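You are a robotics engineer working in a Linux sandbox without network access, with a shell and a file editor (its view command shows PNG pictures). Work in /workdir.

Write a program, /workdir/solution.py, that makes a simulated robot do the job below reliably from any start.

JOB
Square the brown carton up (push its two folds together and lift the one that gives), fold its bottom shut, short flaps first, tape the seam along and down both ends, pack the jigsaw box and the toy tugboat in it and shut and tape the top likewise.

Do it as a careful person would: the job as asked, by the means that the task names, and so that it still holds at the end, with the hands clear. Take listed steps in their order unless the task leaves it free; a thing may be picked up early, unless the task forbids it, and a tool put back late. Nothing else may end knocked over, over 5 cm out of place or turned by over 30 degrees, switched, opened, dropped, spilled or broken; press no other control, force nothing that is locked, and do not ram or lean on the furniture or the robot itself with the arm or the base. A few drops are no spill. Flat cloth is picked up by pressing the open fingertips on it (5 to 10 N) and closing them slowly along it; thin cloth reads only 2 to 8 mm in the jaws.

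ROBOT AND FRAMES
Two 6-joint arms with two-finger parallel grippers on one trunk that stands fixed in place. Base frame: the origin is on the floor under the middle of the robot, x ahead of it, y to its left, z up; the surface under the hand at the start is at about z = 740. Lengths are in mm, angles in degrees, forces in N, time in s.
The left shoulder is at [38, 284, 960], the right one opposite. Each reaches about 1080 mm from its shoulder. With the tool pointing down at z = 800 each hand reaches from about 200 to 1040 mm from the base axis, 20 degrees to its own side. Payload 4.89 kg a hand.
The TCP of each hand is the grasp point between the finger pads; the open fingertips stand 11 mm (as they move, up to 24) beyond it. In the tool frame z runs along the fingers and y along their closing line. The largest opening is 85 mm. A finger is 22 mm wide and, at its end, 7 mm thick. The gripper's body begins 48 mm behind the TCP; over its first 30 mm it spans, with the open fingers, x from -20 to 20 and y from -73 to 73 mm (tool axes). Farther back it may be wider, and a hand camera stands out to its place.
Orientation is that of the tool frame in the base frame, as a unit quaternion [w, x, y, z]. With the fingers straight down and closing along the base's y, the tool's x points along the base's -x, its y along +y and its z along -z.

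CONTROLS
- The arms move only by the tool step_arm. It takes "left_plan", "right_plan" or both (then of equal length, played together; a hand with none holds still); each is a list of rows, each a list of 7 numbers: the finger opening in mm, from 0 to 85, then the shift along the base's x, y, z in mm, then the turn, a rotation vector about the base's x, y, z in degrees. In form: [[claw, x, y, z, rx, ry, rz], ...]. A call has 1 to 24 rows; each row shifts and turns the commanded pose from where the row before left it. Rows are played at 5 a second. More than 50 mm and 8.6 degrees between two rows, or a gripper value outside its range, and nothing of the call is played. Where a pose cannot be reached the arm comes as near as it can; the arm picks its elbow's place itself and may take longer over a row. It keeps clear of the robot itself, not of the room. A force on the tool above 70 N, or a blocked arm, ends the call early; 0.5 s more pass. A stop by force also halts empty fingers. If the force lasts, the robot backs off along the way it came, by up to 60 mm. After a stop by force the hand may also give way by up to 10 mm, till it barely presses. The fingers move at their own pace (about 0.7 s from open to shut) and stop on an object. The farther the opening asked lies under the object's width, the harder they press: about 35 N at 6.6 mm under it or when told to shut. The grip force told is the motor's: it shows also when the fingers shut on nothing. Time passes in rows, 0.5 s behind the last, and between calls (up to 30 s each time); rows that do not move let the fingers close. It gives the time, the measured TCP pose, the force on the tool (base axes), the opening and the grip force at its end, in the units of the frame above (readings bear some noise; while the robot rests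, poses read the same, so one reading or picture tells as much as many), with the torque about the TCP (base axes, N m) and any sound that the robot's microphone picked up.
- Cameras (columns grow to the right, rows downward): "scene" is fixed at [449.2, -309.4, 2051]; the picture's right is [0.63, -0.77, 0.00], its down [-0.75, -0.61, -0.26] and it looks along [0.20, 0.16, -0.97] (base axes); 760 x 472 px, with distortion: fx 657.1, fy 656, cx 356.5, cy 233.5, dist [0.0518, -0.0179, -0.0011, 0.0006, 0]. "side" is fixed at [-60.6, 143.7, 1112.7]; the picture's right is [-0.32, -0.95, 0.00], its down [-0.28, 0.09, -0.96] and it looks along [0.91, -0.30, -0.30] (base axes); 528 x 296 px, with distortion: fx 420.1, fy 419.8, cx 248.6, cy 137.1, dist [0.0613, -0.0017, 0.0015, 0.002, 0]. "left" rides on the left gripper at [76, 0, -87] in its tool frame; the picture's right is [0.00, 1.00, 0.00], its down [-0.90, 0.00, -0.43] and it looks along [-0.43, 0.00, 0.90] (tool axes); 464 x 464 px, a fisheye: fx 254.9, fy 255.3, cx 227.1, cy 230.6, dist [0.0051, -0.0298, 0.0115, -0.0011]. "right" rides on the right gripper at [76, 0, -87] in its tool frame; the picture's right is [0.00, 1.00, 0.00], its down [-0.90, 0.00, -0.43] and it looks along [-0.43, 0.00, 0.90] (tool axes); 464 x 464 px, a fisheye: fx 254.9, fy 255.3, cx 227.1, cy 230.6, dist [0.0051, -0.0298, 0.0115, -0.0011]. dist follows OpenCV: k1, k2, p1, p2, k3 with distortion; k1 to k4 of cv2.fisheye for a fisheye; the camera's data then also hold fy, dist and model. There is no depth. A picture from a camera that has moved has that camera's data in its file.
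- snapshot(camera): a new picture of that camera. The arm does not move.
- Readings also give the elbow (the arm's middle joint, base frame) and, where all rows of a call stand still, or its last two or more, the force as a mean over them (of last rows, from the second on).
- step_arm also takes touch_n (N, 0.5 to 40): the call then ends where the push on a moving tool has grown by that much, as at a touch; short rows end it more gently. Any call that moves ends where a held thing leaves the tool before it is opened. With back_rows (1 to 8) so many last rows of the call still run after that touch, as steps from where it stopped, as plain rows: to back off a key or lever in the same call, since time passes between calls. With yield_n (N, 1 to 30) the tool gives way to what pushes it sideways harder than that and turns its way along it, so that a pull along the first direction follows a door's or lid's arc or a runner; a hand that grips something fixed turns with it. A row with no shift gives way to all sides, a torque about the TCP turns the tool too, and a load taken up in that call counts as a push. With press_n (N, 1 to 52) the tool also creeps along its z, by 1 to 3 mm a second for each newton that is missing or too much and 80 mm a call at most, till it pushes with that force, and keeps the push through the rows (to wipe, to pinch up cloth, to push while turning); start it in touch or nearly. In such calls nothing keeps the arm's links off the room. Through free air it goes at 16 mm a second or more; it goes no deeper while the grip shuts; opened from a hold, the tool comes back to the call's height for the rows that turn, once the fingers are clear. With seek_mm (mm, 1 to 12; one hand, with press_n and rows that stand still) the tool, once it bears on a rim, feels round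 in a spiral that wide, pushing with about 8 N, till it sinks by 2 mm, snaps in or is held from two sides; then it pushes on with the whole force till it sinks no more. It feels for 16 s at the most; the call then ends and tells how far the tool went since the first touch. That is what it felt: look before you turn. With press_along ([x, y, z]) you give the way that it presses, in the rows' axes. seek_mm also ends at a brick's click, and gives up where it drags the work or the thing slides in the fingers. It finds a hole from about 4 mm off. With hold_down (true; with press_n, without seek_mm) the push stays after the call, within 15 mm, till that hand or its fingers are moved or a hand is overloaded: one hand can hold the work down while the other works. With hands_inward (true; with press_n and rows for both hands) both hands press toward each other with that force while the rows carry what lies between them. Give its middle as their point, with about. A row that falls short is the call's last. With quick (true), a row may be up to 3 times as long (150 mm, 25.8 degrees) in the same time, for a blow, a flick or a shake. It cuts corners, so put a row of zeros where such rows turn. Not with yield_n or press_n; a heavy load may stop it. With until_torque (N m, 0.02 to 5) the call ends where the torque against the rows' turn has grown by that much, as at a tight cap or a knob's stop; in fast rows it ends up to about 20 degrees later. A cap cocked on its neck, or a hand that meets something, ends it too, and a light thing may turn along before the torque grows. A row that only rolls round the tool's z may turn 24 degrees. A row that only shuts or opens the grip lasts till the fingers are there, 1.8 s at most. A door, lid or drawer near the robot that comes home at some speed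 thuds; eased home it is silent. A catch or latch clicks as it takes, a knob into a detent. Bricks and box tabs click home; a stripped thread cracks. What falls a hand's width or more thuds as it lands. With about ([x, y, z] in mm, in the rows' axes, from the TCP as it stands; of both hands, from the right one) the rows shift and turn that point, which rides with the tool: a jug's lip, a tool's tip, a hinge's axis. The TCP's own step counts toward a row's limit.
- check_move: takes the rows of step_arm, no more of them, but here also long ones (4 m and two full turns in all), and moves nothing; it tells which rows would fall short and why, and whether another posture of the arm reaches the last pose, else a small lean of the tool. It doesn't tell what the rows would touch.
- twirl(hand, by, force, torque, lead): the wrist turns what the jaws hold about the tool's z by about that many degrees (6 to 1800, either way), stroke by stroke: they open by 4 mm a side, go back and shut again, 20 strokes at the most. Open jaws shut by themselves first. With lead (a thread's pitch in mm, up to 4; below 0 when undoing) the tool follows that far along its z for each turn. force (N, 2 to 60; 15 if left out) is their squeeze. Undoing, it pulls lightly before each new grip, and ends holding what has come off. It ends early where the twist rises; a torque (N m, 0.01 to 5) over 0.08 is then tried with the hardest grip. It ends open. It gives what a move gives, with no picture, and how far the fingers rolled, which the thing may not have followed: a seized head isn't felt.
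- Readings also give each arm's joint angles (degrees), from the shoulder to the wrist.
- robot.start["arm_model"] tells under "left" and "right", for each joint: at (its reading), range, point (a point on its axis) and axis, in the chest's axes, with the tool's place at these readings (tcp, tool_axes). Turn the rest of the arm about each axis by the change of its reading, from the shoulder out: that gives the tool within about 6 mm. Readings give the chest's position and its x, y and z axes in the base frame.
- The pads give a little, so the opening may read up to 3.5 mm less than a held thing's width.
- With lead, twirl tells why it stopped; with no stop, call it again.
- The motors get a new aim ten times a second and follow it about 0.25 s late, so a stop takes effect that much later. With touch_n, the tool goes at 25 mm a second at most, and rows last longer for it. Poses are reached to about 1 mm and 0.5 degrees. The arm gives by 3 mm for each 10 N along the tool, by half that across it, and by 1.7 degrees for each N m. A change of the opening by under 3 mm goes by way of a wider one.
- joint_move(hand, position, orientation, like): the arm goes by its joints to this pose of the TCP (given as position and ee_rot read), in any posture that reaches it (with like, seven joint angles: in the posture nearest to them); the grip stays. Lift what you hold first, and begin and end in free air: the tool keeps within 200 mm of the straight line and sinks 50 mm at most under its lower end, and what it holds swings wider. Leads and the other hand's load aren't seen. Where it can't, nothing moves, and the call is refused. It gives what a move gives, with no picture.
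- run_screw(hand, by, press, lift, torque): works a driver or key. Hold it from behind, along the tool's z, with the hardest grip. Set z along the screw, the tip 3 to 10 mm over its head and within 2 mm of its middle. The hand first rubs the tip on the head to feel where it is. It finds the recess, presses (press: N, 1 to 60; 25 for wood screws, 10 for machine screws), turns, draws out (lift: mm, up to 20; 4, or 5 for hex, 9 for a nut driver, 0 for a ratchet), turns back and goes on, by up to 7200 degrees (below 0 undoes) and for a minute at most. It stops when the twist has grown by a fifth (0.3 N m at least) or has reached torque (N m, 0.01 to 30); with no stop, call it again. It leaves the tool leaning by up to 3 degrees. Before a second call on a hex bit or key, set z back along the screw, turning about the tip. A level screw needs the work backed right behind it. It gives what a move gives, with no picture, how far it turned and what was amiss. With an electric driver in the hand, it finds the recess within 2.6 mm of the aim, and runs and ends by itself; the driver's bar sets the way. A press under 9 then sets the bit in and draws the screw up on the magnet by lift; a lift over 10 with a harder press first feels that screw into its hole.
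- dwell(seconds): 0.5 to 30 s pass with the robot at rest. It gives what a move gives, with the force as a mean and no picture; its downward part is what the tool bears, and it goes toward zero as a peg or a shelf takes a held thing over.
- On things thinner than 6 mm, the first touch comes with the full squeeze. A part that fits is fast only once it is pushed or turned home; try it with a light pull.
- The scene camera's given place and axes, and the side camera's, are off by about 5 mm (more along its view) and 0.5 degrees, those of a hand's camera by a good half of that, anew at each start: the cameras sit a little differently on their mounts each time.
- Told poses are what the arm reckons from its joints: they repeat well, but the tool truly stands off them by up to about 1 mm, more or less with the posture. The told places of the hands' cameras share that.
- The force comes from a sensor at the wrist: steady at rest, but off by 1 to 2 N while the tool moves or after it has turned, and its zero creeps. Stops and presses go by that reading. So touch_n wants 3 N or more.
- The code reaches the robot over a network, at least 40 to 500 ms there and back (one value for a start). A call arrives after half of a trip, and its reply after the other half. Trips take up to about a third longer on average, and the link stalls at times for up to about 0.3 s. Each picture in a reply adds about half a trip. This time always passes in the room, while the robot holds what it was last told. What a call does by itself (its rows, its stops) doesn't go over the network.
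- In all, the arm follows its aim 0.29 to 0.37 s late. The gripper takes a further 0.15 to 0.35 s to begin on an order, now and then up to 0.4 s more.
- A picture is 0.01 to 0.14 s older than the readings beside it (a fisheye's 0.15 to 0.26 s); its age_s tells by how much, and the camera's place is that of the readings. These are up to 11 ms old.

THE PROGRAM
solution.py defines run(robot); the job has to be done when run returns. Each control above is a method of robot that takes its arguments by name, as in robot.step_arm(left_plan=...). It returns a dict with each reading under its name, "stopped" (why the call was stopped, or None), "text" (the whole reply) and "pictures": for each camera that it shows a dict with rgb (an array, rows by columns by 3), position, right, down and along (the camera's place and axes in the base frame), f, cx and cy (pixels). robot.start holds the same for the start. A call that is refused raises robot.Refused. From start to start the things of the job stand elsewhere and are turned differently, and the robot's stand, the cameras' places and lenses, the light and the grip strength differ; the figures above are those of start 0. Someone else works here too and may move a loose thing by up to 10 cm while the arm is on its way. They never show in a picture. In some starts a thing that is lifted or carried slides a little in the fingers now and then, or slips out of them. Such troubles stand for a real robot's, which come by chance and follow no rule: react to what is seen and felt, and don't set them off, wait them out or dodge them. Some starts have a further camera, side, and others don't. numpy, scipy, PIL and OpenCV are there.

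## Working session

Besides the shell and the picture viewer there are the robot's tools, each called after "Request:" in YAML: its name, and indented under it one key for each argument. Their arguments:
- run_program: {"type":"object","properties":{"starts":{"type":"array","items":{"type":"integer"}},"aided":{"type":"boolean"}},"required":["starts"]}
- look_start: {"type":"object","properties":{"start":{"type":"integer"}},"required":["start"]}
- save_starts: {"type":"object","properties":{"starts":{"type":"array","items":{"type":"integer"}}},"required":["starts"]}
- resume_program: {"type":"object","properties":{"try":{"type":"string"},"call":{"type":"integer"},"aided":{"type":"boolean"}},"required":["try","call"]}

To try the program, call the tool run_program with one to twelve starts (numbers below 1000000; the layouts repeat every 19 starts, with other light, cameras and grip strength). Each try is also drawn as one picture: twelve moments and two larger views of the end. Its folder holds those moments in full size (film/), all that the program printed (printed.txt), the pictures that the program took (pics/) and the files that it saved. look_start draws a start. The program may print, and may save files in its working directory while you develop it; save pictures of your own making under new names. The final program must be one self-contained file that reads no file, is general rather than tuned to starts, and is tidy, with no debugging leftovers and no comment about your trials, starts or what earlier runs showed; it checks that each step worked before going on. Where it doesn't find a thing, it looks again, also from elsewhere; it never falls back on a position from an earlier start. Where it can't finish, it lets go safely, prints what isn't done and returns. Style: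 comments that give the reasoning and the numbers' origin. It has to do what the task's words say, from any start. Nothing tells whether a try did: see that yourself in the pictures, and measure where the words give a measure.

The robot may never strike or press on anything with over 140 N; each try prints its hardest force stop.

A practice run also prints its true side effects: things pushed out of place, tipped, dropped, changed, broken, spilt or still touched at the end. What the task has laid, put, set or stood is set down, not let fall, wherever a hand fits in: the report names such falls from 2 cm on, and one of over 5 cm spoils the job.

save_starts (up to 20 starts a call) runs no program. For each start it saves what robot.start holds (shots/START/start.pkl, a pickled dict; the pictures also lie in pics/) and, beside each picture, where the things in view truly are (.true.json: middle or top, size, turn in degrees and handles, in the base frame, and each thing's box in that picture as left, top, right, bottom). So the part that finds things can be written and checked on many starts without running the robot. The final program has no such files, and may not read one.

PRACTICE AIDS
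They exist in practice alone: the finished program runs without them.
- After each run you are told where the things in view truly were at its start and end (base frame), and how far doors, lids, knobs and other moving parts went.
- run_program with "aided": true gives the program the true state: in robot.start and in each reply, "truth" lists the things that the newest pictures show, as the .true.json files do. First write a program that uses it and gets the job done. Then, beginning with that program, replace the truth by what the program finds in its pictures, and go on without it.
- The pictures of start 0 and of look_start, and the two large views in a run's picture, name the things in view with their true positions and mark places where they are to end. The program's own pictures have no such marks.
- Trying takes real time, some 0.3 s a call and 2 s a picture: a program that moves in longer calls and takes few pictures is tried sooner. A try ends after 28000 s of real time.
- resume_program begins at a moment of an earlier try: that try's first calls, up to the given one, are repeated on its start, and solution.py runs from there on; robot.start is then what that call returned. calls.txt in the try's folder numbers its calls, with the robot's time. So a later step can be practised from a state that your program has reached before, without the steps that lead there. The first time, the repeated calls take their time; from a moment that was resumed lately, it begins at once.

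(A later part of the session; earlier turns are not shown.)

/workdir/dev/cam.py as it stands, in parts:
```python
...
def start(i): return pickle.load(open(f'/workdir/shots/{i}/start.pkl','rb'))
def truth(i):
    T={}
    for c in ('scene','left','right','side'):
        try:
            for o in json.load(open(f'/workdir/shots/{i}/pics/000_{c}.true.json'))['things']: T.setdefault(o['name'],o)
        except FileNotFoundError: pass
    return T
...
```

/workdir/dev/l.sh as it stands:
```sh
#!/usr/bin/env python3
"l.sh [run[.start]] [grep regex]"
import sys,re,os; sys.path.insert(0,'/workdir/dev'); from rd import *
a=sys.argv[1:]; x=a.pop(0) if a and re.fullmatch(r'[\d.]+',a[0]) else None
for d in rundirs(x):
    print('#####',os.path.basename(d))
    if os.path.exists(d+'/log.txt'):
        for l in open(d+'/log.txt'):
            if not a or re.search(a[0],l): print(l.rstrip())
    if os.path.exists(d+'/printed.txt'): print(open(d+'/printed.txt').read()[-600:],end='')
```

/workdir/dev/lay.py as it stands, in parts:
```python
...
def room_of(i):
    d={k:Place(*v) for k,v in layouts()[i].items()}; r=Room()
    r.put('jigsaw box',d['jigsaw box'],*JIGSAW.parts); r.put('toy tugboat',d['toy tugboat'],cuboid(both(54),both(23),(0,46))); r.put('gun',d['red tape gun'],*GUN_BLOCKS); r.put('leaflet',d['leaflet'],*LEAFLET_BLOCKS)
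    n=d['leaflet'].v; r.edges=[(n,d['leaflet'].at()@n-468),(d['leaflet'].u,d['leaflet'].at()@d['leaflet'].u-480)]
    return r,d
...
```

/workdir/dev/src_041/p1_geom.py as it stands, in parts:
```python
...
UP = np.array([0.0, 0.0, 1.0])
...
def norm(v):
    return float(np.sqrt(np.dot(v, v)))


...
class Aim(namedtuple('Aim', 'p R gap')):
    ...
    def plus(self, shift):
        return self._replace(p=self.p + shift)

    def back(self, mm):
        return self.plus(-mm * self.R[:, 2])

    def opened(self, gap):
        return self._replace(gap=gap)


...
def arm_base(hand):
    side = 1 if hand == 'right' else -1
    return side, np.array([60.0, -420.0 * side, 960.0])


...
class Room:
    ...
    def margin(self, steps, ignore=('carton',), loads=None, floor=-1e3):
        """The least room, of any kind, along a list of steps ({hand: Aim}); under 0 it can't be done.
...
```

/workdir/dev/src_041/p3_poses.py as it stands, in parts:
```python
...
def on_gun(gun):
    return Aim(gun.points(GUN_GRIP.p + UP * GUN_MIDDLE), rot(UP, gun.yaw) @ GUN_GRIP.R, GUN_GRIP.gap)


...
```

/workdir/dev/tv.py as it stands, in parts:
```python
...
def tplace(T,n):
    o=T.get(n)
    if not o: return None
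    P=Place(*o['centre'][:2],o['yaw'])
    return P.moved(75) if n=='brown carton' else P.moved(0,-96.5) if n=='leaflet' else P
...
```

```bash
cd /workdir; cat dev/hook.py dev/vv.py dev/rd.py; ls runs | tail -12; nproc; free -g; dev/l.sh 41.3 | cut -c1-200 | head -130
```

```text
# ======== development hook: logging, checkpoints, watchdog
import os as _os, pickle as _pk, time as _time, threading as _th, traceback as _tb, base64 as _b64
_LOG=open('log.txt','a'); _T0=_time.time()
def log(*a): print(*a,file=_LOG,flush=True)
def _r(v,n=0): return str(np.round(np.asarray(v,float),n).astype(int if n==0 else float).tolist()).replace(' ','')
class _Spy:
    def __init__(s,robot,n): s._r=robot; s.n=n; s.start=robot.start; s.Refused=robot.Refused; s.T={}; s.t=0; s._see(robot.start); s.pics=0
    def _see(s,r):
        s.t=r.get('t',s.t)
        if r.get('truth'): s.T={**s.T,**{o['name']:o for o in r['truth']}}; s.now={o['name']:o for o in r['truth']}
    def __getattr__(s,k):
        def f(**kw):
            s.n+=1; r=getattr(s._r,k)(**kw); s._see(r)
            odd=[l for l in r['text'].split('\n') if l and not l.startswith(('stops so far','left_','right_','chest','t:','truth','left joints allow','right joints allow')) and 'as much as was asked' not in l]
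            if k=='snapshot':
                s.pics+=1; _pk.dump((r['pictures'][kw['camera']],_JOB.arms.reading and {q:v for q,v in _JOB.arms.reading.items() if q not in('pictures','truth')},dict(s.T),_JOB.arms.camera_errors.get(kw['camera'])),open(f'v{s.n:03d}_{kw["camera"]}.pkl','wb'))
            elif odd and odd!=['heard: rip'] and not(kw.get('touch_n') and len(odd)==1 and 'touch' in odd[0] and _os.environ.get('x','1')=='0'): log(f'   !{s.n}',' | '.join(odd).replace('; the commanded pose is now the measured one','')[:150])
            return r
        return f
def _state(T):
    s=''; c=T.get('brown carton')
    if c: s+=f"C{_r(c['centre'])} y{c['yaw']:.0f} t{c['tilt']:.0f} "
    for n in sorted(T):
        if 'now' in T[n] and 'carton' in n and abs(T[n]['now'])>1.5:
            w=n.split()[2:]
            if w[1]=='wall':
                if w[0]=='left': s+=f"W={T[n]['now']:.0f} "
            else: s+=('K' if w[0]=='back' else w[0][0].upper())+w[1][0]+f"={T[n]['now']:.0f} "
    return s
def _true(T,name,shape):
    o=T.get({'carton':'brown carton','gun':'red tape gun'}.get(name,name))
    if not o: return None
    P=Place(*o['centre'][:2],o['yaw'])
    if name!='carton': return P
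    if shape is FLAT_CARTON: return P.moved(75)
    k=T.get('brown carton back wall')
    if o['tilt']<45: return P.moved(75*cosd(180-k['now'])) if k else P
    k=T.get('brown carton back wall'); l=T.get('brown carton left wall')
    if not k: return None
    d=(np.array(k['centre'])-o['centre']); return Place(*(np.array(o['centre'])+d/2)[:2],o['yaw'])
def _wrap(cls,name,after):
    f=getattr(cls,name)
    def g(self,*a,**k):
        r=f(self,*a,**k); after(self,r,*a,**k); return r
    setattr(cls,name,g)
_fit=[None]
_refine0=refine
def refine(*a,**k):
    r=_refine0(*a,**k)
    if _fit[0] is None or r.match>_fit[0].match: _fit[0]=r
    return r
def _after_check(job,ok,name,*a,**k):
    p=job.places[name]; t=_true(_SPY.T,name,job.shapes[name]); f=_fit[0]; _fit[0]=None
    log(f'  check#{_SPY.n} {name} {ok} m{f.match:.2f} s{f.seen:.2f}',_r(p),'' if t is None else 'err'+_r([p.x-t.x,p.y-t.y,wrap(p.yaw-t.yaw,180)],1),_state(_SPY.T) if name=='carton' else '')
_wrap(Job,'check',_after_check)
_wrap(Job,'find',lambda job,r,name,*a: log(f'  find#{_SPY.n}',name,_r(job.places[name])))
_wrap(Job,'plan_standing',lambda job,r,*a: log('  spot',_r(job.spot),'landing',_r(r)))
_wrap(Job,'calibrate_cameras',lambda job,p: log('  calib',{h:_r(e,1) for h,e in job.arms.camera_errors.items()},'err',_r(np.array(p)-_true(_SPY.T,'carton',FLAT_CARTON),1)))
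_mv=Arms.move
def _move(self,*steps,**k):
    if TRACE and len(steps)>5 and sys._getframe(1).f_code.co_name in TRACE:
        for st in steps:
            r=_mv(self,st,**k); log('    ',_state(_SPY.T),*[_r(self.force(h)) for h in HANDS])
            if r: return r
        return False
    return _mv(self,*steps,**k)
import sys
if TRACE: Arms.move=_move
_wrap(Planner,'flaps',lambda s,r,*a,**k: None if k else log('   way',r[1],round(r[0])) if sys._getframe(2).f_code.co_name=='fold' and TRACE else None)
_RL=[]
_wrap(Roller,'go',lambda s,r,*a,**k: _RL.append(f'{a[-1][0]:.0f},{a[-1][1]:.0f}:{r[0]:.1f},{r[1]:.1f}'+('' if not s.error.any() else f'e{s.error[0]:.0f},{s.error[1]:.0f}')))
def run(robot):
    global _JOB,_SPY
    t=_th.Timer(WATCHDOG,lambda:_os._exit(3)); t.daemon=True; t.start()
    _SPY=spy=_Spy(robot,0); _JOB=job=Job(spy); first=0
    if RESUME:
        d=_pk.loads(_b64.b64decode(RESUME)); first=d['step']; spy.n=d['n']; spy.T={**d['T'],**spy.T}
        job.room.blocks,job.room.edges=d['room']; job.arms.camera_errors=d.get('cams',{})
        for k,v in d['job'].items(): setattr(job,k,_unpack(v))
        job.arms.aims={h:Aim(*v) for h,v in d['aims'].items()}; job.arms.told=dict(job.arms.aims)
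        if job.shapes['carton'].parts[0].shape==FLAT_CARTON.parts[0].shape and np.allclose(job.shapes['carton'].parts[0],FLAT_CARTON.parts[0]): job.shapes['carton']=FLAT_CARTON
    def checkpoint(k,name):
        if _RL: log('  roller',' '.join(_RL)); _RL.clear()
        log(f'== {k} {name} call {spy.n} t={spy.t:.0f} real={_time.time()-_T0:.0f}',_state(spy.T))
        _pk.dump(dict(cams=job.arms.camera_errors,step=k,n=spy.n,T=spy.T,room=(job.room.blocks,job.room.edges),aims={h:tuple(v) for h,v in job.arms.aims.items()},
            job={k:_pack(v) for k,v in vars(job).items() if k not in('room','plan','arms','steps')}),open(f'ck{k}.pkl','wb'))
    steps=job.steps()
    def wrapped(k,name,f):
        def g():
            checkpoint(k,name)
            try: return f()
            except Exception as e:
                if _RL: log('  roller',' '.join(_RL)); _RL.clear()
                fr=[x for x in _tb.extract_tb(e.__traceback__) if x.name not in('g','<lambda>')]
                log(f'  FAIL#{spy.n}',repr(e),' < '.join(f'{x.name}:{x.lineno}' for x in fr[::-1][:5]),_state(spy.T)); raise
        return g
    job.steps=lambda:[(n,wrapped(k,n,f)) for k,(n,f) in enumerate(steps)][first:LAST]
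    try:
        if hasattr(job,'work'): job.work()
        else:
            for n,f in job.steps(): f()
    except Exception as e: log('ABORT',repr(e))
    job.arms.view('scene')
    checkpoint(99,'end')
def _pack(v):
    if isinstance(v,tuple) and hasattr(v,'_fields'): return ('@',type(v).__name__,tuple(_pack(x) for x in v))
    if isinstance(v,dict): return {k:_pack(x) for k,x in v.items()}
    return v
def _unpack(v):
    if isinstance(v,tuple) and len(v)==3 and isinstance(v[0],str) and v[0]=='@': return globals()[v[1]](*[_unpack(x) for x in v[2]])
    if isinstance(v,dict): return {k:_unpack(x) for k,x in v.items()}
    return v
"helpers to replay saved views"
from sol import *
from rd import *
import pickle,cam,time,glob
def load(run,n):
    f=glob.glob(rundirs(run)[0]+f'/v{n:03d}_*.pkl')[0]; pic,R,T,*E=pickle.load(open(f,'rb'))
    arms=[balls(h,np.delete(np.array(R[h+'_joint angles']),2),R[h+'_finger_gap'])[:FIRST_FINGER+6] for h in HANDS]
    V=View(pic,arms); V.correct(E[0] if E and E[0] is not None else np.zeros(6)); V.rgb=np.array(pic['rgb']); V.T=T; V.R=R; V.name=f.split('/')[-1]; return V
def draw(im,view,shape,place,col=(255,0,255),k=1):
    P,_=outline(shape,place,view.eye)
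    for x,y in view.project(place.points(P)): cv2.circle(im,(int(x*8*k),int(y*8*k)),10,col,-1,shift=3)
def show(V,*fits,mask=None,S=400):
    im=V.rgb.copy()
    if im.mean()<90: im=(255*(im/255.)**.75).astype(np.uint8)
    if mask: m=V.mask(mask); im=np.dstack([np.nan_to_num(np.clip(m,0,1))*255]*3).astype(np.uint8); im[np.isnan(m)]=(0,0,140)
    for (sh,p),c in zip(fits,((255,0,255),(0,255,0),(0,255,255))): draw(im,V,sh,p,c)
    return cv2.resize(im,(int(im.shape[1]*S/im.shape[0]),S),interpolation=cv2.INTER_AREA)
def out(L,n=3):
    rows=[np.hstack(L[i:i+n]) for i in range(0,len(L),n)]; w=max(r.shape[1] for r in rows)
    cv2.imwrite('/workdir/pics/a.png',np.vstack([cv2.copyMakeBorder(r,0,0,0,w-r.shape[1],0) for r in rows])[...,::-1])
def tp(T,name='brown carton'): o=T[name]; return Place(*o['centre'][:2],o['yaw'])
import glob,os
def rundirs(x=None):
    "x: None (all of the latest), '36' or '36.2'"
    if x is None: x=os.path.basename(sorted(glob.glob('/workdir/runs/*'))[-1])[:3]
    n,_,s=str(x).partition('.')
    return sorted(glob.glob(f'/workdir/runs/{int(n):03d}_'+(f'start{s}' if s else '*')),key=lambda p:(len(p),p))
038_start1
038_start2
038_start3
038_start6
039_start2
039_start3
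040_start2
040_start3
041_start2
041_start3
041_start6
041_start9
2
               total        used        free      shared  buff/cache   available
Mem:               3           0           3           0           0           3
Swap:              0           0           0
##### 041_start3
== 0 find the things call 0 t=0 real=0 C[679,-103,742] y-66 t0 W=2
  calib {'left': '[0.1,1.2,-3.4,0.0,0.1,0.2]', 'right': '[-3.5,1.6,2.7,-0.0,-0.1,0.2]'} err [3.4,-1.4,-0.2]
== 1 square the carton up call 21 t=70 real=61 C[679,-103,742] y-66 t0 W=2
  check#25 carton True m0.97 s1.00 [713,-173,-66] err[3.5,-1.2,-0.1] C[679,-103,742] y-66 t0 W=2
  spot [660,-103,-20] landing [723,-144,-90]
== 2 stand it bottom up call 40 t=132 real=135 C[721,-149,742] y-90 t0 W=73
  check#47 carton True m0.98 s0.91 [722,-177,-90] err[1.3,-6.0,-0.3] C[721,-149,742] y-90 t0 W=73
  check#52 carton True m0.88 s0.64 [722,-175,-90] err[1.2,-4.1,-0.0] C[721,-149,742] y-90 t0 W=73
== 3 set it straight call 62 t=193 real=197 C[721,-149,742] y-90 t0 W=88
  check#70 carton True m0.89 s0.87 [725,-173,-89] err[4.0,-22.3,0.9] C[721,-149,742] y-90 t0 W=88
  check#75 carton True m0.85 s0.77 [725,-174,-89] err[2.9,0.8,0.2] C[645,-174,871] y-89 t90 W=88
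  check#90 carton True m0.90 s0.92 [662,-104,-19] err[3.3,0.9,-0.6] C[633,-177,871] y-18 t90 W=89
== 4 fold the short bottom flaps call 90 t=289 real=290 C[633,-177,871] y-18 t90 W=89
  check#96 carton True m0.99 s0.58 [662,-104,-19] err[3.2,0.8,-0.5] C[633,-177,871] y-18 t90 W=89
== 5 fold the long bottom flaps call 100 t=351 real=351 C[635,-178,871] y-18 t90 Lb=95 W=88 Rb=95
  check#104 carton True m0.93 s0.73 [662,-104,-18] err[1.7,0.8,-0.1] C[635,-178,871] y-18 t90 Lb=95 W=88 Rb=95
== 6 tape the bottom call 109 t=392 real=392 C[635,-177,871] y-18 t90 Kb=53 Fb=53 Lb=95 W=88 Rb=95
  check#114 carton True m0.95 s0.99 [663,-104,-18] err[2.2,0.3,-0.0] C[635,-177,871] y-18 t90 Kb=53 Fb=53 Lb=95 W=88 Rb=95
  check#123 gun True m0.75 s0.96 [1114,-351,27] err[1.8,-0.2,-0.6]
   !136 heard: rip, rip
   !141 stopped in row 4 (left hand): the held thing left the tool
   !150 heard: rip, rip
   !159 heard: snap
  roller 126,-50:2.5,0.1 126,-50:5.3,-0.2 126,-20:4.7,-1.0 102,14:-0.2,0.8e-2,0 102,12:-0.0,10.6e-2,0 102,12:0.9,6.9e-2,3 60,12:1.8,8.1e-2,3 18,12:1.0,6.9e-2,3 -23,12:0.8,7.7e-2,3 -64,12:1.1,7.6e-2,3 
== 7 turn the carton over call 168 t=563 real=646 C[639,-179,871] y-16 t90 Kb=90 Kt=2 Fb=90 Lb=95 W=88 Rb=95
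  check#174 carton True m0.88 s0.61 [663,-104,-18] err[0.3,1.8,-1.8] C[639,-179,871] y-16 t90 Kb=90 Kt=2 Fb=90 Lb=95 W=88 Rb=95
  check#188 carton True m0.92 s0.46 [663,-104,-18] err[-0.1,-0.8,-89.6] C[640,-176,853] y72 t88 Kb=90 Fb=90 Lb=93 W=88 Rb=93
  check#205 carton True m0.94 s1.00 [667,-103,-18] err[3.4,0.3,0.1] C[642,-177,797] y162 t90 Kb=90 Fb=90 Lb=92 W=88 Rb=92
== 8 spread its top flaps call 205 t=657 real=756 C[642,-177,797] y162 t90 Kb=90 Fb=90 Lb=92 W=88 Rb=92
  check#210 carton True m0.94 s1.00 [666,-103,-18] err[2.7,0.3,0.1] C[642,-177,797] y162 t90 Kb=90 Fb=90 Lb=92 W=88 Rb=92
== 9 pack the jigsaw box call 214 t=682 real=780 C[642,-177,797] y162 t90 Kb=90 Kt=-36 Fb=90 Ft=-36 Lb=92 W=88 Rb=92
  check#218 jigsaw box True m1.00 s1.00 [709,151,87] err[2.7,1.5,-0.2]
  check#225 carton True m0.88 s0.82 [667,-102,-18] err[3.1,1.0,0.4] C[642,-177,797] y162 t90 Kb=90 Kt=-36 Fb=90 Ft=-36 Lb=92 W=88 Rb=92
== 10 pack the toy tugboat call 232 t=727 real=836 C[642,-177,797] y162 t90 Kb=90 Kt=-36 Fb=90 Ft=-36 Lb=90 W=88 Rb=92
  check#235 toy tugboat True m1.00 s1.00 [485,61,125] err[1.0,2.7,-0.1]
  check#242 carton True m0.88 s0.78 [667,-102,-18] err[3.5,1.4,0.4] C[642,-177,797] y162 t90 Kb=90 Kt=-36 Fb=90 Ft=-36 Lb=90 W=88 Rb=92
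== 11 fold the short top flaps call 249 t=772 real=887 C[640,-176,797] y162 t90 Kb=90 Kt=-36 Fb=90 Ft=-36 Lb=90 W=88 Rb=90
  check#254 carton True m0.88 s0.45 [667,-101,-18] err[4.8,1.0,0.5] C[640,-176,797] y162 t90 Kb=90 Kt=-36 Fb=90 Ft=-36 Lb=90 W=88 Rb=90
== 12 fold the long top flaps call 258 t=830 real=956 C[641,-177,797] y161 t90 Kb=90 Kt=-36 Fb=90 Ft=-36 Lb=90 Lt=95 W=88 Rb=90 Rt=93
  check#263 carton True m0.95 s0.69 [667,-102,-18] err[2.1,1.9,0.9] C[641,-177,797] y161 t90 Kb=90 Kt=-36 Fb=90 Ft=-36 Lb=90 Lt=95 W=88 Rb=90 Rt=93
  check#271 carton True m0.79 s0.56 [679,-61,-18] err[2.6,0.7,-0.3] C[655,-136,797] y162 t90 Kb=90 Kt=7 Fb=90 Ft=-34 Lb=90 Lt=95 W=88 Rb=90 Rt=93
  check#274 carton True m0.79 s0.60 [679,-62,-18] err[2.7,0.4,-0.3] C[655,-136,797] y162 t90 Kb=90 Kt=7 Fb=90 Ft=-34 Lb=90 Lt=95 W=88 Rb=90 Rt=93
  check#283 carton True m0.88 s0.73 [679,-62,-18] err[2.1,0.4,-0.2] C[655,-136,797] y162 t90 Kb=90 Kt=6 Fb=90 Ft=-34 Lb=90 Lt=97 W=88 Rb=90 Rt=93
== 13 tape the top call 288 t=954 real=1092 C[656,-128,797] y162 t90 Kb=90 Kt=53 Fb=90 Ft=53 Lb=90 Lt=97 W=88 Rb=90 Rt=93
  check#293 carton True m0.97 s0.99 [680,-58,-18] err[1.2,-3.2,-0.4] C[656,-128,797] y162 t90 Kb=90 Kt=53 Fb=90 Ft=53 Lb=90 Lt=97 W=88 Rb=90 Rt=93
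  check#301 gun True m0.75 s0.96 [1115,-351,27] err[1.6,0.5,0.1]
   !315 heard: rip, rip
   !321 stopped in row 4 (left hand): the held thing left the tool
   !334 heard: rip, rip
   !340 heard: snap
  roller 126,-50:2.7,1.2 126,-50:4.8,0.6 126,-20:4.1,-0.9 102,14:1.5,7.0e-3,0 102,12:0.4,18.3e-3,0 102,12:3.4,10.2e-3,5 102,12:1.3,8.9e-3,7 60,12:1.7,8.5e-3,9 18,12:0.6,3.5e-3,10 18,12:-0.7,8.4e-3,6 -
== 14 take the hands away call 349 t=1133 real=1362 C[657,-128,797] y162 t90 Kb=90 Kt=90 Fb=90 Ft=90 Lb=90 Lt=96 W=88 Rb=90 Rt=93
== 99 end call 354 t=1152 real=1377 C[657,-128,797] y162 t90 Kb=90 Kt=90 Fb=90 Ft=90 Lb=90 Lt=96 W=88 Rb=90 Rt=93
The carton is packed and taped.
```

```bash
cd /workdir/dev; cat tv.py | head -30; cat > g16.py <<'E'
from lay import *
for i in range(19):
    r,d=room_of(i); g=d['red tape gun']; a=on_gun(g)
    m=r.margin([{'right':a.opened(85).back(90).plus(UP*40)},{'right':a},{'right':a.plus(UP*90)}],ignore=('gun',))
    T=cam.truth(i); 
    print(i,np.round(g),'m%.0f'%m,'dist %.0f'%norm((a.p-arm_base('right')[1])[:2]), 'true' if tplace(T,'red tape gun') else 'est', 'jig',np.round(d['jigsaw box']),'boat',np.round(d['toy tugboat']),'C',np.round(d['brown carton']))
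im=[cv2.resize(np.array(cam.start(i)['pictures']['scene']['rgb']),None,fx=1,fy=1) for i in (16,10)]
cv2.imwrite('/workdir/pics/a.png',np.hstack(im)[...,::-1])
E
timeout 200 python3 g16.py; ls ../shots
```

```text
from sol import *
import cam,time
def arms(S): return [balls(h,np.delete(np.array(S[h+'_joint angles']),2),S[h+'_finger_gap']) for h in HANDS]
def draw(im,view,shape,place,col=(255,0,255)):
    P,_=outline(shape,place,view.eye)
    for x,y in view.project(place.points(P)): cv2.circle(im,(int(x*8),int(y*8)),4,col,-1,shift=3)
def tplace(T,n):
    o=T.get(n)
    if not o: return None
    P=Place(*o['centre'][:2],o['yaw'])
    return P.moved(75) if n=='brown carton' else P.moved(0,-96.5) if n=='leaflet' else P
if __name__=='__main__':
  L=[]
  for i in range(19):
    t0=time.time(); S=cam.start(i); T=cam.truth(i); V=View(S['pictures']['scene'],arms(S)); im=S['pictures']['scene']['rgb'].copy(); im[~V.known]//=2; s=f'{i}'
    for n,sh in(('brown carton',FLAT_CARTON),('jigsaw box',JIGSAW),('toy tugboat',TUGBOAT),('red tape gun',GUN),('leaflet',LEAFLET)):
        if n=='leaflet': f=search([V],sh,[C.at(0,0)[:2]+330*heading(a)[:2] for a in(C.yaw+60,C.yaw+120)],C.yaw+np.arange(-48,49,6),140)
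        else:
            seeds=patches(V,sh); f=search([V],sh,seeds,np.arange(0,sh.period,12),45 if n!='brown carton' else 70)
        if f is None: s+=f' |{n[:3]} none'; continue
        if n=='brown carton': C=f.place._replace(yaw=wrap(f.place.yaw+50,180)-50)
        t=tplace(T,n); draw(im,V,sh,f.place); s+=f' |{n[:3]} {f.match:.2f},{f.seen:.1f} '
        s+=('%.0f,%.0f,%.0f'%(f.place.x-t.x,f.place.y-t.y,wrap(f.place.yaw-t.yaw,sh.period))) if t else '(%.0f,%.0f,%.0f)'%(f.place.x,f.place.y,wrap(f.place.yaw))
    E=table_edges(V,C.at())
    for n,o in E:
        P=np.array([n*o+cross(UP,n)*k+UP*740 for k in range(-1500,1500,15)])
        for x,y in V.project(P): cv2.circle(im,(int(x),int(y)),1,(0,255,0),-1)
    print(s,[(int(np.degrees(np.arctan2(n[1],n[0]))),int(o)) for n,o in E],'%.1fs'%(time.time()-t0)); L.append(cv2.resize(im,(456,283),interpolation=cv2.INTER_AREA))
  cam.save('/workdir/pics/a.png',cam.grid([L[k] for k in(0,5,8,12,13,16)],3))
0 [1015. -424.   58.] m55 dist 945 true jig [550.  86.  41.] boat [ 493.  -54. -119.] C [ 767. -160.  -32.]
1 [1018. -414.   52.] m55 dist 942 true jig [ 679.  155. -152.] boat [575.  50.  -8.] C [ 752. -194.  -63.]
2 [ 961. -420.   59.] m55 dist 891 true jig [569. 128. -85.] boat [438.  15. 132.] C [ 705. -164.  -29.]
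3 [1107. -350.   29.] m54 dist 1013 est jig [706. 149. -93.] boat [484.  58. 125.] C [ 710. -172.  -66.]
4 [1063. -311.   54.] m38 dist 989 est jig [640. 234. 133.] boat [487. 124. 143.] C [785. -86. -62.]
5 [ 916. -261.   58.] m55 dist 851 est jig [ 483.  217. -177.] boat [ 333.  171. -151.] C [619. -20. -64.]
6 [ 989. -234.   35.] m55 dist 909 est jig [607. 234. -92.] boat [ 473.  194. -154.] C [ 652. -107.  -61.]
7 [ 978. -348.   61.] m55 dist 909 est jig [509. 171. 177.] boat [419.  18. -71.] C [ 679. -100.  -57.]
8 [ 848. -590.   10.] m55 dist 767 est jig [991.  71. -72.] boat [817. 134.  53.] C [ 821. -250.  -98.]
9 [ 986. -242.   42.] m55 dist 910 est jig [399. 195.   5.] boat [388.  19. -87.] C [633. -26. -61.]
10 [1174. -300.   44.] m-1000 dist 1092 est jig [780. 145.  20.] boat [649. 126. -88.] C [ 789. -171.  -80.]
11 [1015. -460.   54.] m55 dist 943 est jig [736. 122.  -7.] boat [413.  -9.  92.] C [ 735. -260.  -71.]
12 [ 971. -415.   67.] m55 dist 908 est jig [454. 114.   7.] boat [387. -49. -42.] C [ 705. -106.  -82.]
13 [1040 -330   35] m55 dist 950 est jig [ 621.  142. -150.] boat [ 435.   99. -113.] C [ 654. -126.  -63.]
14 [1009. -211.   35.] m55 dist 933 est jig [561. 296. -10.] boat [ 328.  158. -134.] C [635.  30. -34.]
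15 [ 960 -320   55] m55 dist 887 est jig [680. 201. 172.] boat [459. 199.  88.] C [691. -74. -51.]
16 [1104.   79.  112.] m-1000 dist 1172 est jig [417.  43. -28.] boat [ 356.  -67. -118.] C [751.  37.  -6.]
17 [ 933. -303.   71.] m55 dist 875 est jig [ 629.  268. -129.] boat [387.  33. 159.] C [664. -15. -27.]
18 [1087. -294.   41.] m53 dist 1003 est jig [723. 221. 127.] boat [510. 128.  74.] C [746. -94. -59.]
0
1
10
11
12
13
14
15
16
17
18
2
3
4
5
6
7
8
9
```

View /workdir/pics/a.png

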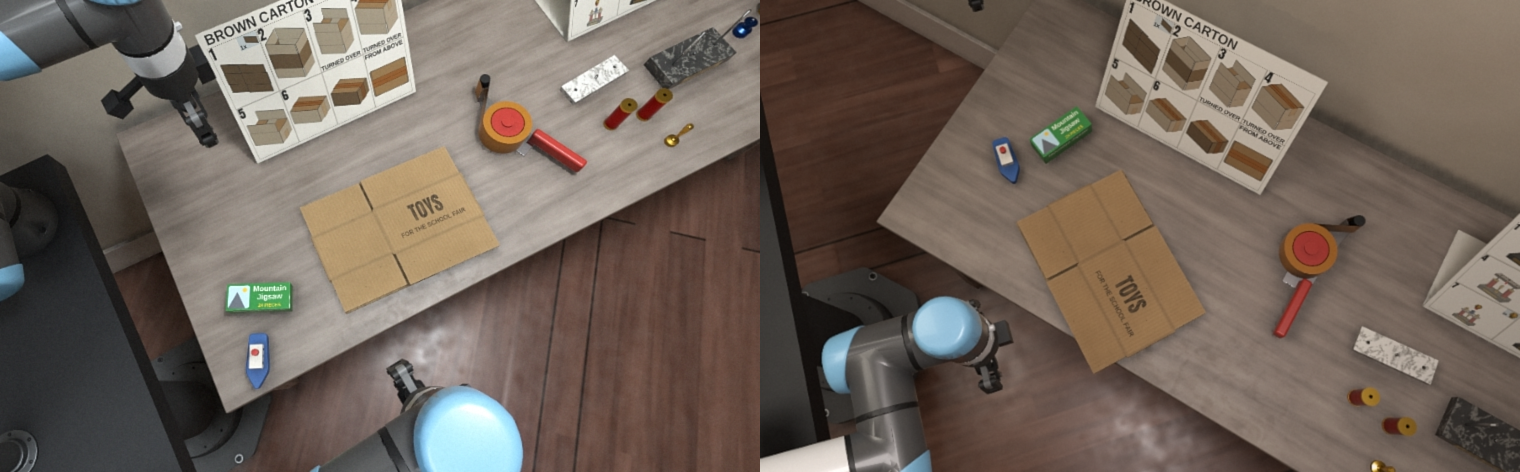

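```bash
cd /workdir; dev/l.sh 41 'roller|FAIL' | cut -c1-700; cat runs/041_start6/log.txt | tail -6 | cut -c1-250
```

```text
##### 041_start2
  roller 126,-50:2.6,-0.5 126,-50:6.0,0.5 126,-20:4.7,-1.2 102,14:0.4,0.1e-1,0 102,12:-1.4,13.0e-1,0 102,12:0.9,4.4e-1,5 102,12:-0.8,9.8e-1,2 102,12:0.8,5.8e-1,4 102,12:-0.5,10.2e-1,3
  FAIL#141 Failed("the roller doesn't meet the flaps") up_far_end:1835 < tape:1627 C[684,-164,871] y21 t90 Kb=91 Fb=90 Lb=95 W=88 Rb=99
Trouble while trying to tape the bottom: the roller doesn't meet the flaps.
Not done: tape the bottom; turn the carton over; spread its top flaps; pack the jigsaw box; pack the toy tugboat; fold the short top flaps; fold the long top flaps; tape the top; take the hands away.
##### 041_start3
  roller 126,-50:2.5,0.1 126,-50:5.3,-0.2 126,-20:4.7,-1.0 102,14:-0.2,0.8e-2,0 102,12:-0.0,10.6e-2,0 102,12:0.9,6.9e-2,3 60,12:1.8,8.1e-2,3 18,12:1.0,6.9e-2,3 -23,12:0.8,7.7e-2,3 -64,12:1.1,7.6e-2,3 -106,12:1.0,7.6e-2,3 -126,-3:1.0,0.9e-2,3 -126,-8:-3.3,2.5e-2,3 -126,-8:-4.4,2.1e1,3 -126,-28:-4.5,1.5e3,3 -126,-53:-5.1,1.9e4,3 -171,-53:0.5,1.0e4,3
  roller 126,-50:2.7,1.2 126,-50:4.8,0.6 126,-20:4.1,-0.9 102,14:1.5,7.0e-3,0 102,12:0.4,18.3e-3,0 102,12:3.4,10.2e-3,5 102,12:1.3,8.9e-3,7 60,12:1.7,8.5e-3,9 18,12:0.6,3.5e-3,10 18,12:-0.7,8.4e-3,6 -23,12:1.2,9.1e-3,7 -23,12:1.1,6.4e-3,8 -64,12:1.1,7.8e-3,7 -106,12:0.9,7.9e-3,7 -126,-3:-1.9,4.2e-3,7 -126,-8:-6.3,2.4e-3,7 -126,-28:-4.2,2.7e-4,7 -126,-53:-5.5,1.2e-2,7 -171,-53:0.4,0.7e-2,7
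The carton is packed and taped.
##### 041_start6
  roller 126,-50:4.3,0.6 126,-50:5.4,0.0e3,0 126,-20:4.5,-0.6e3,0 102,14:-0.6,3.6e1,0 102,12:-2.1,15.6e1,0 102,12:0.1,8.0e1,5 60,12:0.2,7.6e1,5 18,12:1.0,8.4e1,5 -23,12:0.6,7.3e1,6 -64,12:-0.1,7.1e1,6 -106,12:0.5,6.5e1,6 -126,-3:-1.8,0.1e1,5 -126,-8:-5.1,0.3e1,5 -126,-28:-4.5,0.0e1,5 -126,-53:-5.1,-1.1e2,5 -171,-53:-1.0,-0.5e2,5
  FAIL#230 Failed('a finger came down on the toy tugboat') pack:1718 C[585,-112,797] y170 t90 Kb=90 Kt=-36 Fb=90 Ft=-36 Lb=90 W=89 Rb=91
Trouble while trying to pack the toy tugboat: a finger came down on the toy tugboat.
Not done: pack the toy tugboat; fold the short top flaps; fold the long top flaps; tape the top; take the hands away.
##### 041_start9
  roller 126,-50:3.7,0.3 126,-50:5.6,0.1e2,0 126,-20:5.3,1.1e2,0 102,14:0.4,1.8e2,0 102,12:-0.9,13.1e2,0 102,12:0.5,6.9e2,5 60,12:0.6,8.1e2,5 18,12:0.4,7.6e2,5 -23,12:0.9,8.5e2,5 -64,12:0.9,5.2e2,6 -64,12:-0.6,9.5e2,4 -64,12:-0.3,7.7e2,6 -106,12:0.0,7.9e2,6 -126,-3:0.4,1.7e2,6 -126,-8:-6.6,8.3e2,6 -126,-28:-3.6,2.5e0,6 -126,-28:-5.4,2.4e3,6 -126,-53:-5.2,3.1e3,6 -171,-53:0.2,2.1e3,6
  roller 126,-50:3.8,-0.4 126,-50:6.2,-0.2e2,0 126,-20:5.5,-0.8e3,0 102,14:-0.1,2.0e3,0 102,12:-1.0,14.0e3,0 102,12:0.8,7.8e3,5 60,12:1.1,8.8e3,5 18,12:0.5,7.7e3,6 -23,12:0.6,7.7e3,6 -64,12:0.7,7.2e3,6 -106,12:0.9,8.1e3,6 -126,-3:-0.2,1.9e3,6 -126,-8:-9.1,9.6e3,6 -126,-8:-4.3,5.8e-1,6 -126,-28:-5.3,2.0e0,6 -126,-53:-5.8,1.4e0,6 -171,-53:-0.4,1.4e0,6
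The carton is packed and taped.
  check#210 jigsaw box True m1.00 s1.00 [604,234,88] err[-2.7,-0.4,-0.2] 
  check#217 carton True m0.88 s0.77 [595,-36,-10] err[-1.8,-0.3,0.2] C[585,-112,797] y170 t90 Kb=90 Kt=-36 Fb=90 Ft=-36 Lb=91 W=89 Rb=91 
== 10 pack the toy tugboat call 224 t=706 real=818 C[585,-112,797] y170 t90 Kb=90 Kt=-36 Fb=90 Ft=-36 Lb=90 W=89 Rb=91 
  check#228 toy tugboat True m0.99 s1.00 [469,192,206] err[-3.7,-2.5,0.0] 
  FAIL#230 Failed('a finger came down on the toy tugboat') pack:1718 C[585,-112,797] y170 t90 Kb=90 Kt=-36 Fb=90 Ft=-36 Lb=90 W=89 Rb=91 
== 99 end call 231 t=722 real=835 C[585,-112,797] y170 t90 Kb=90 Kt=-36 Fb=90 Ft=-36 Lb=90 W=89 Rb=91 
```

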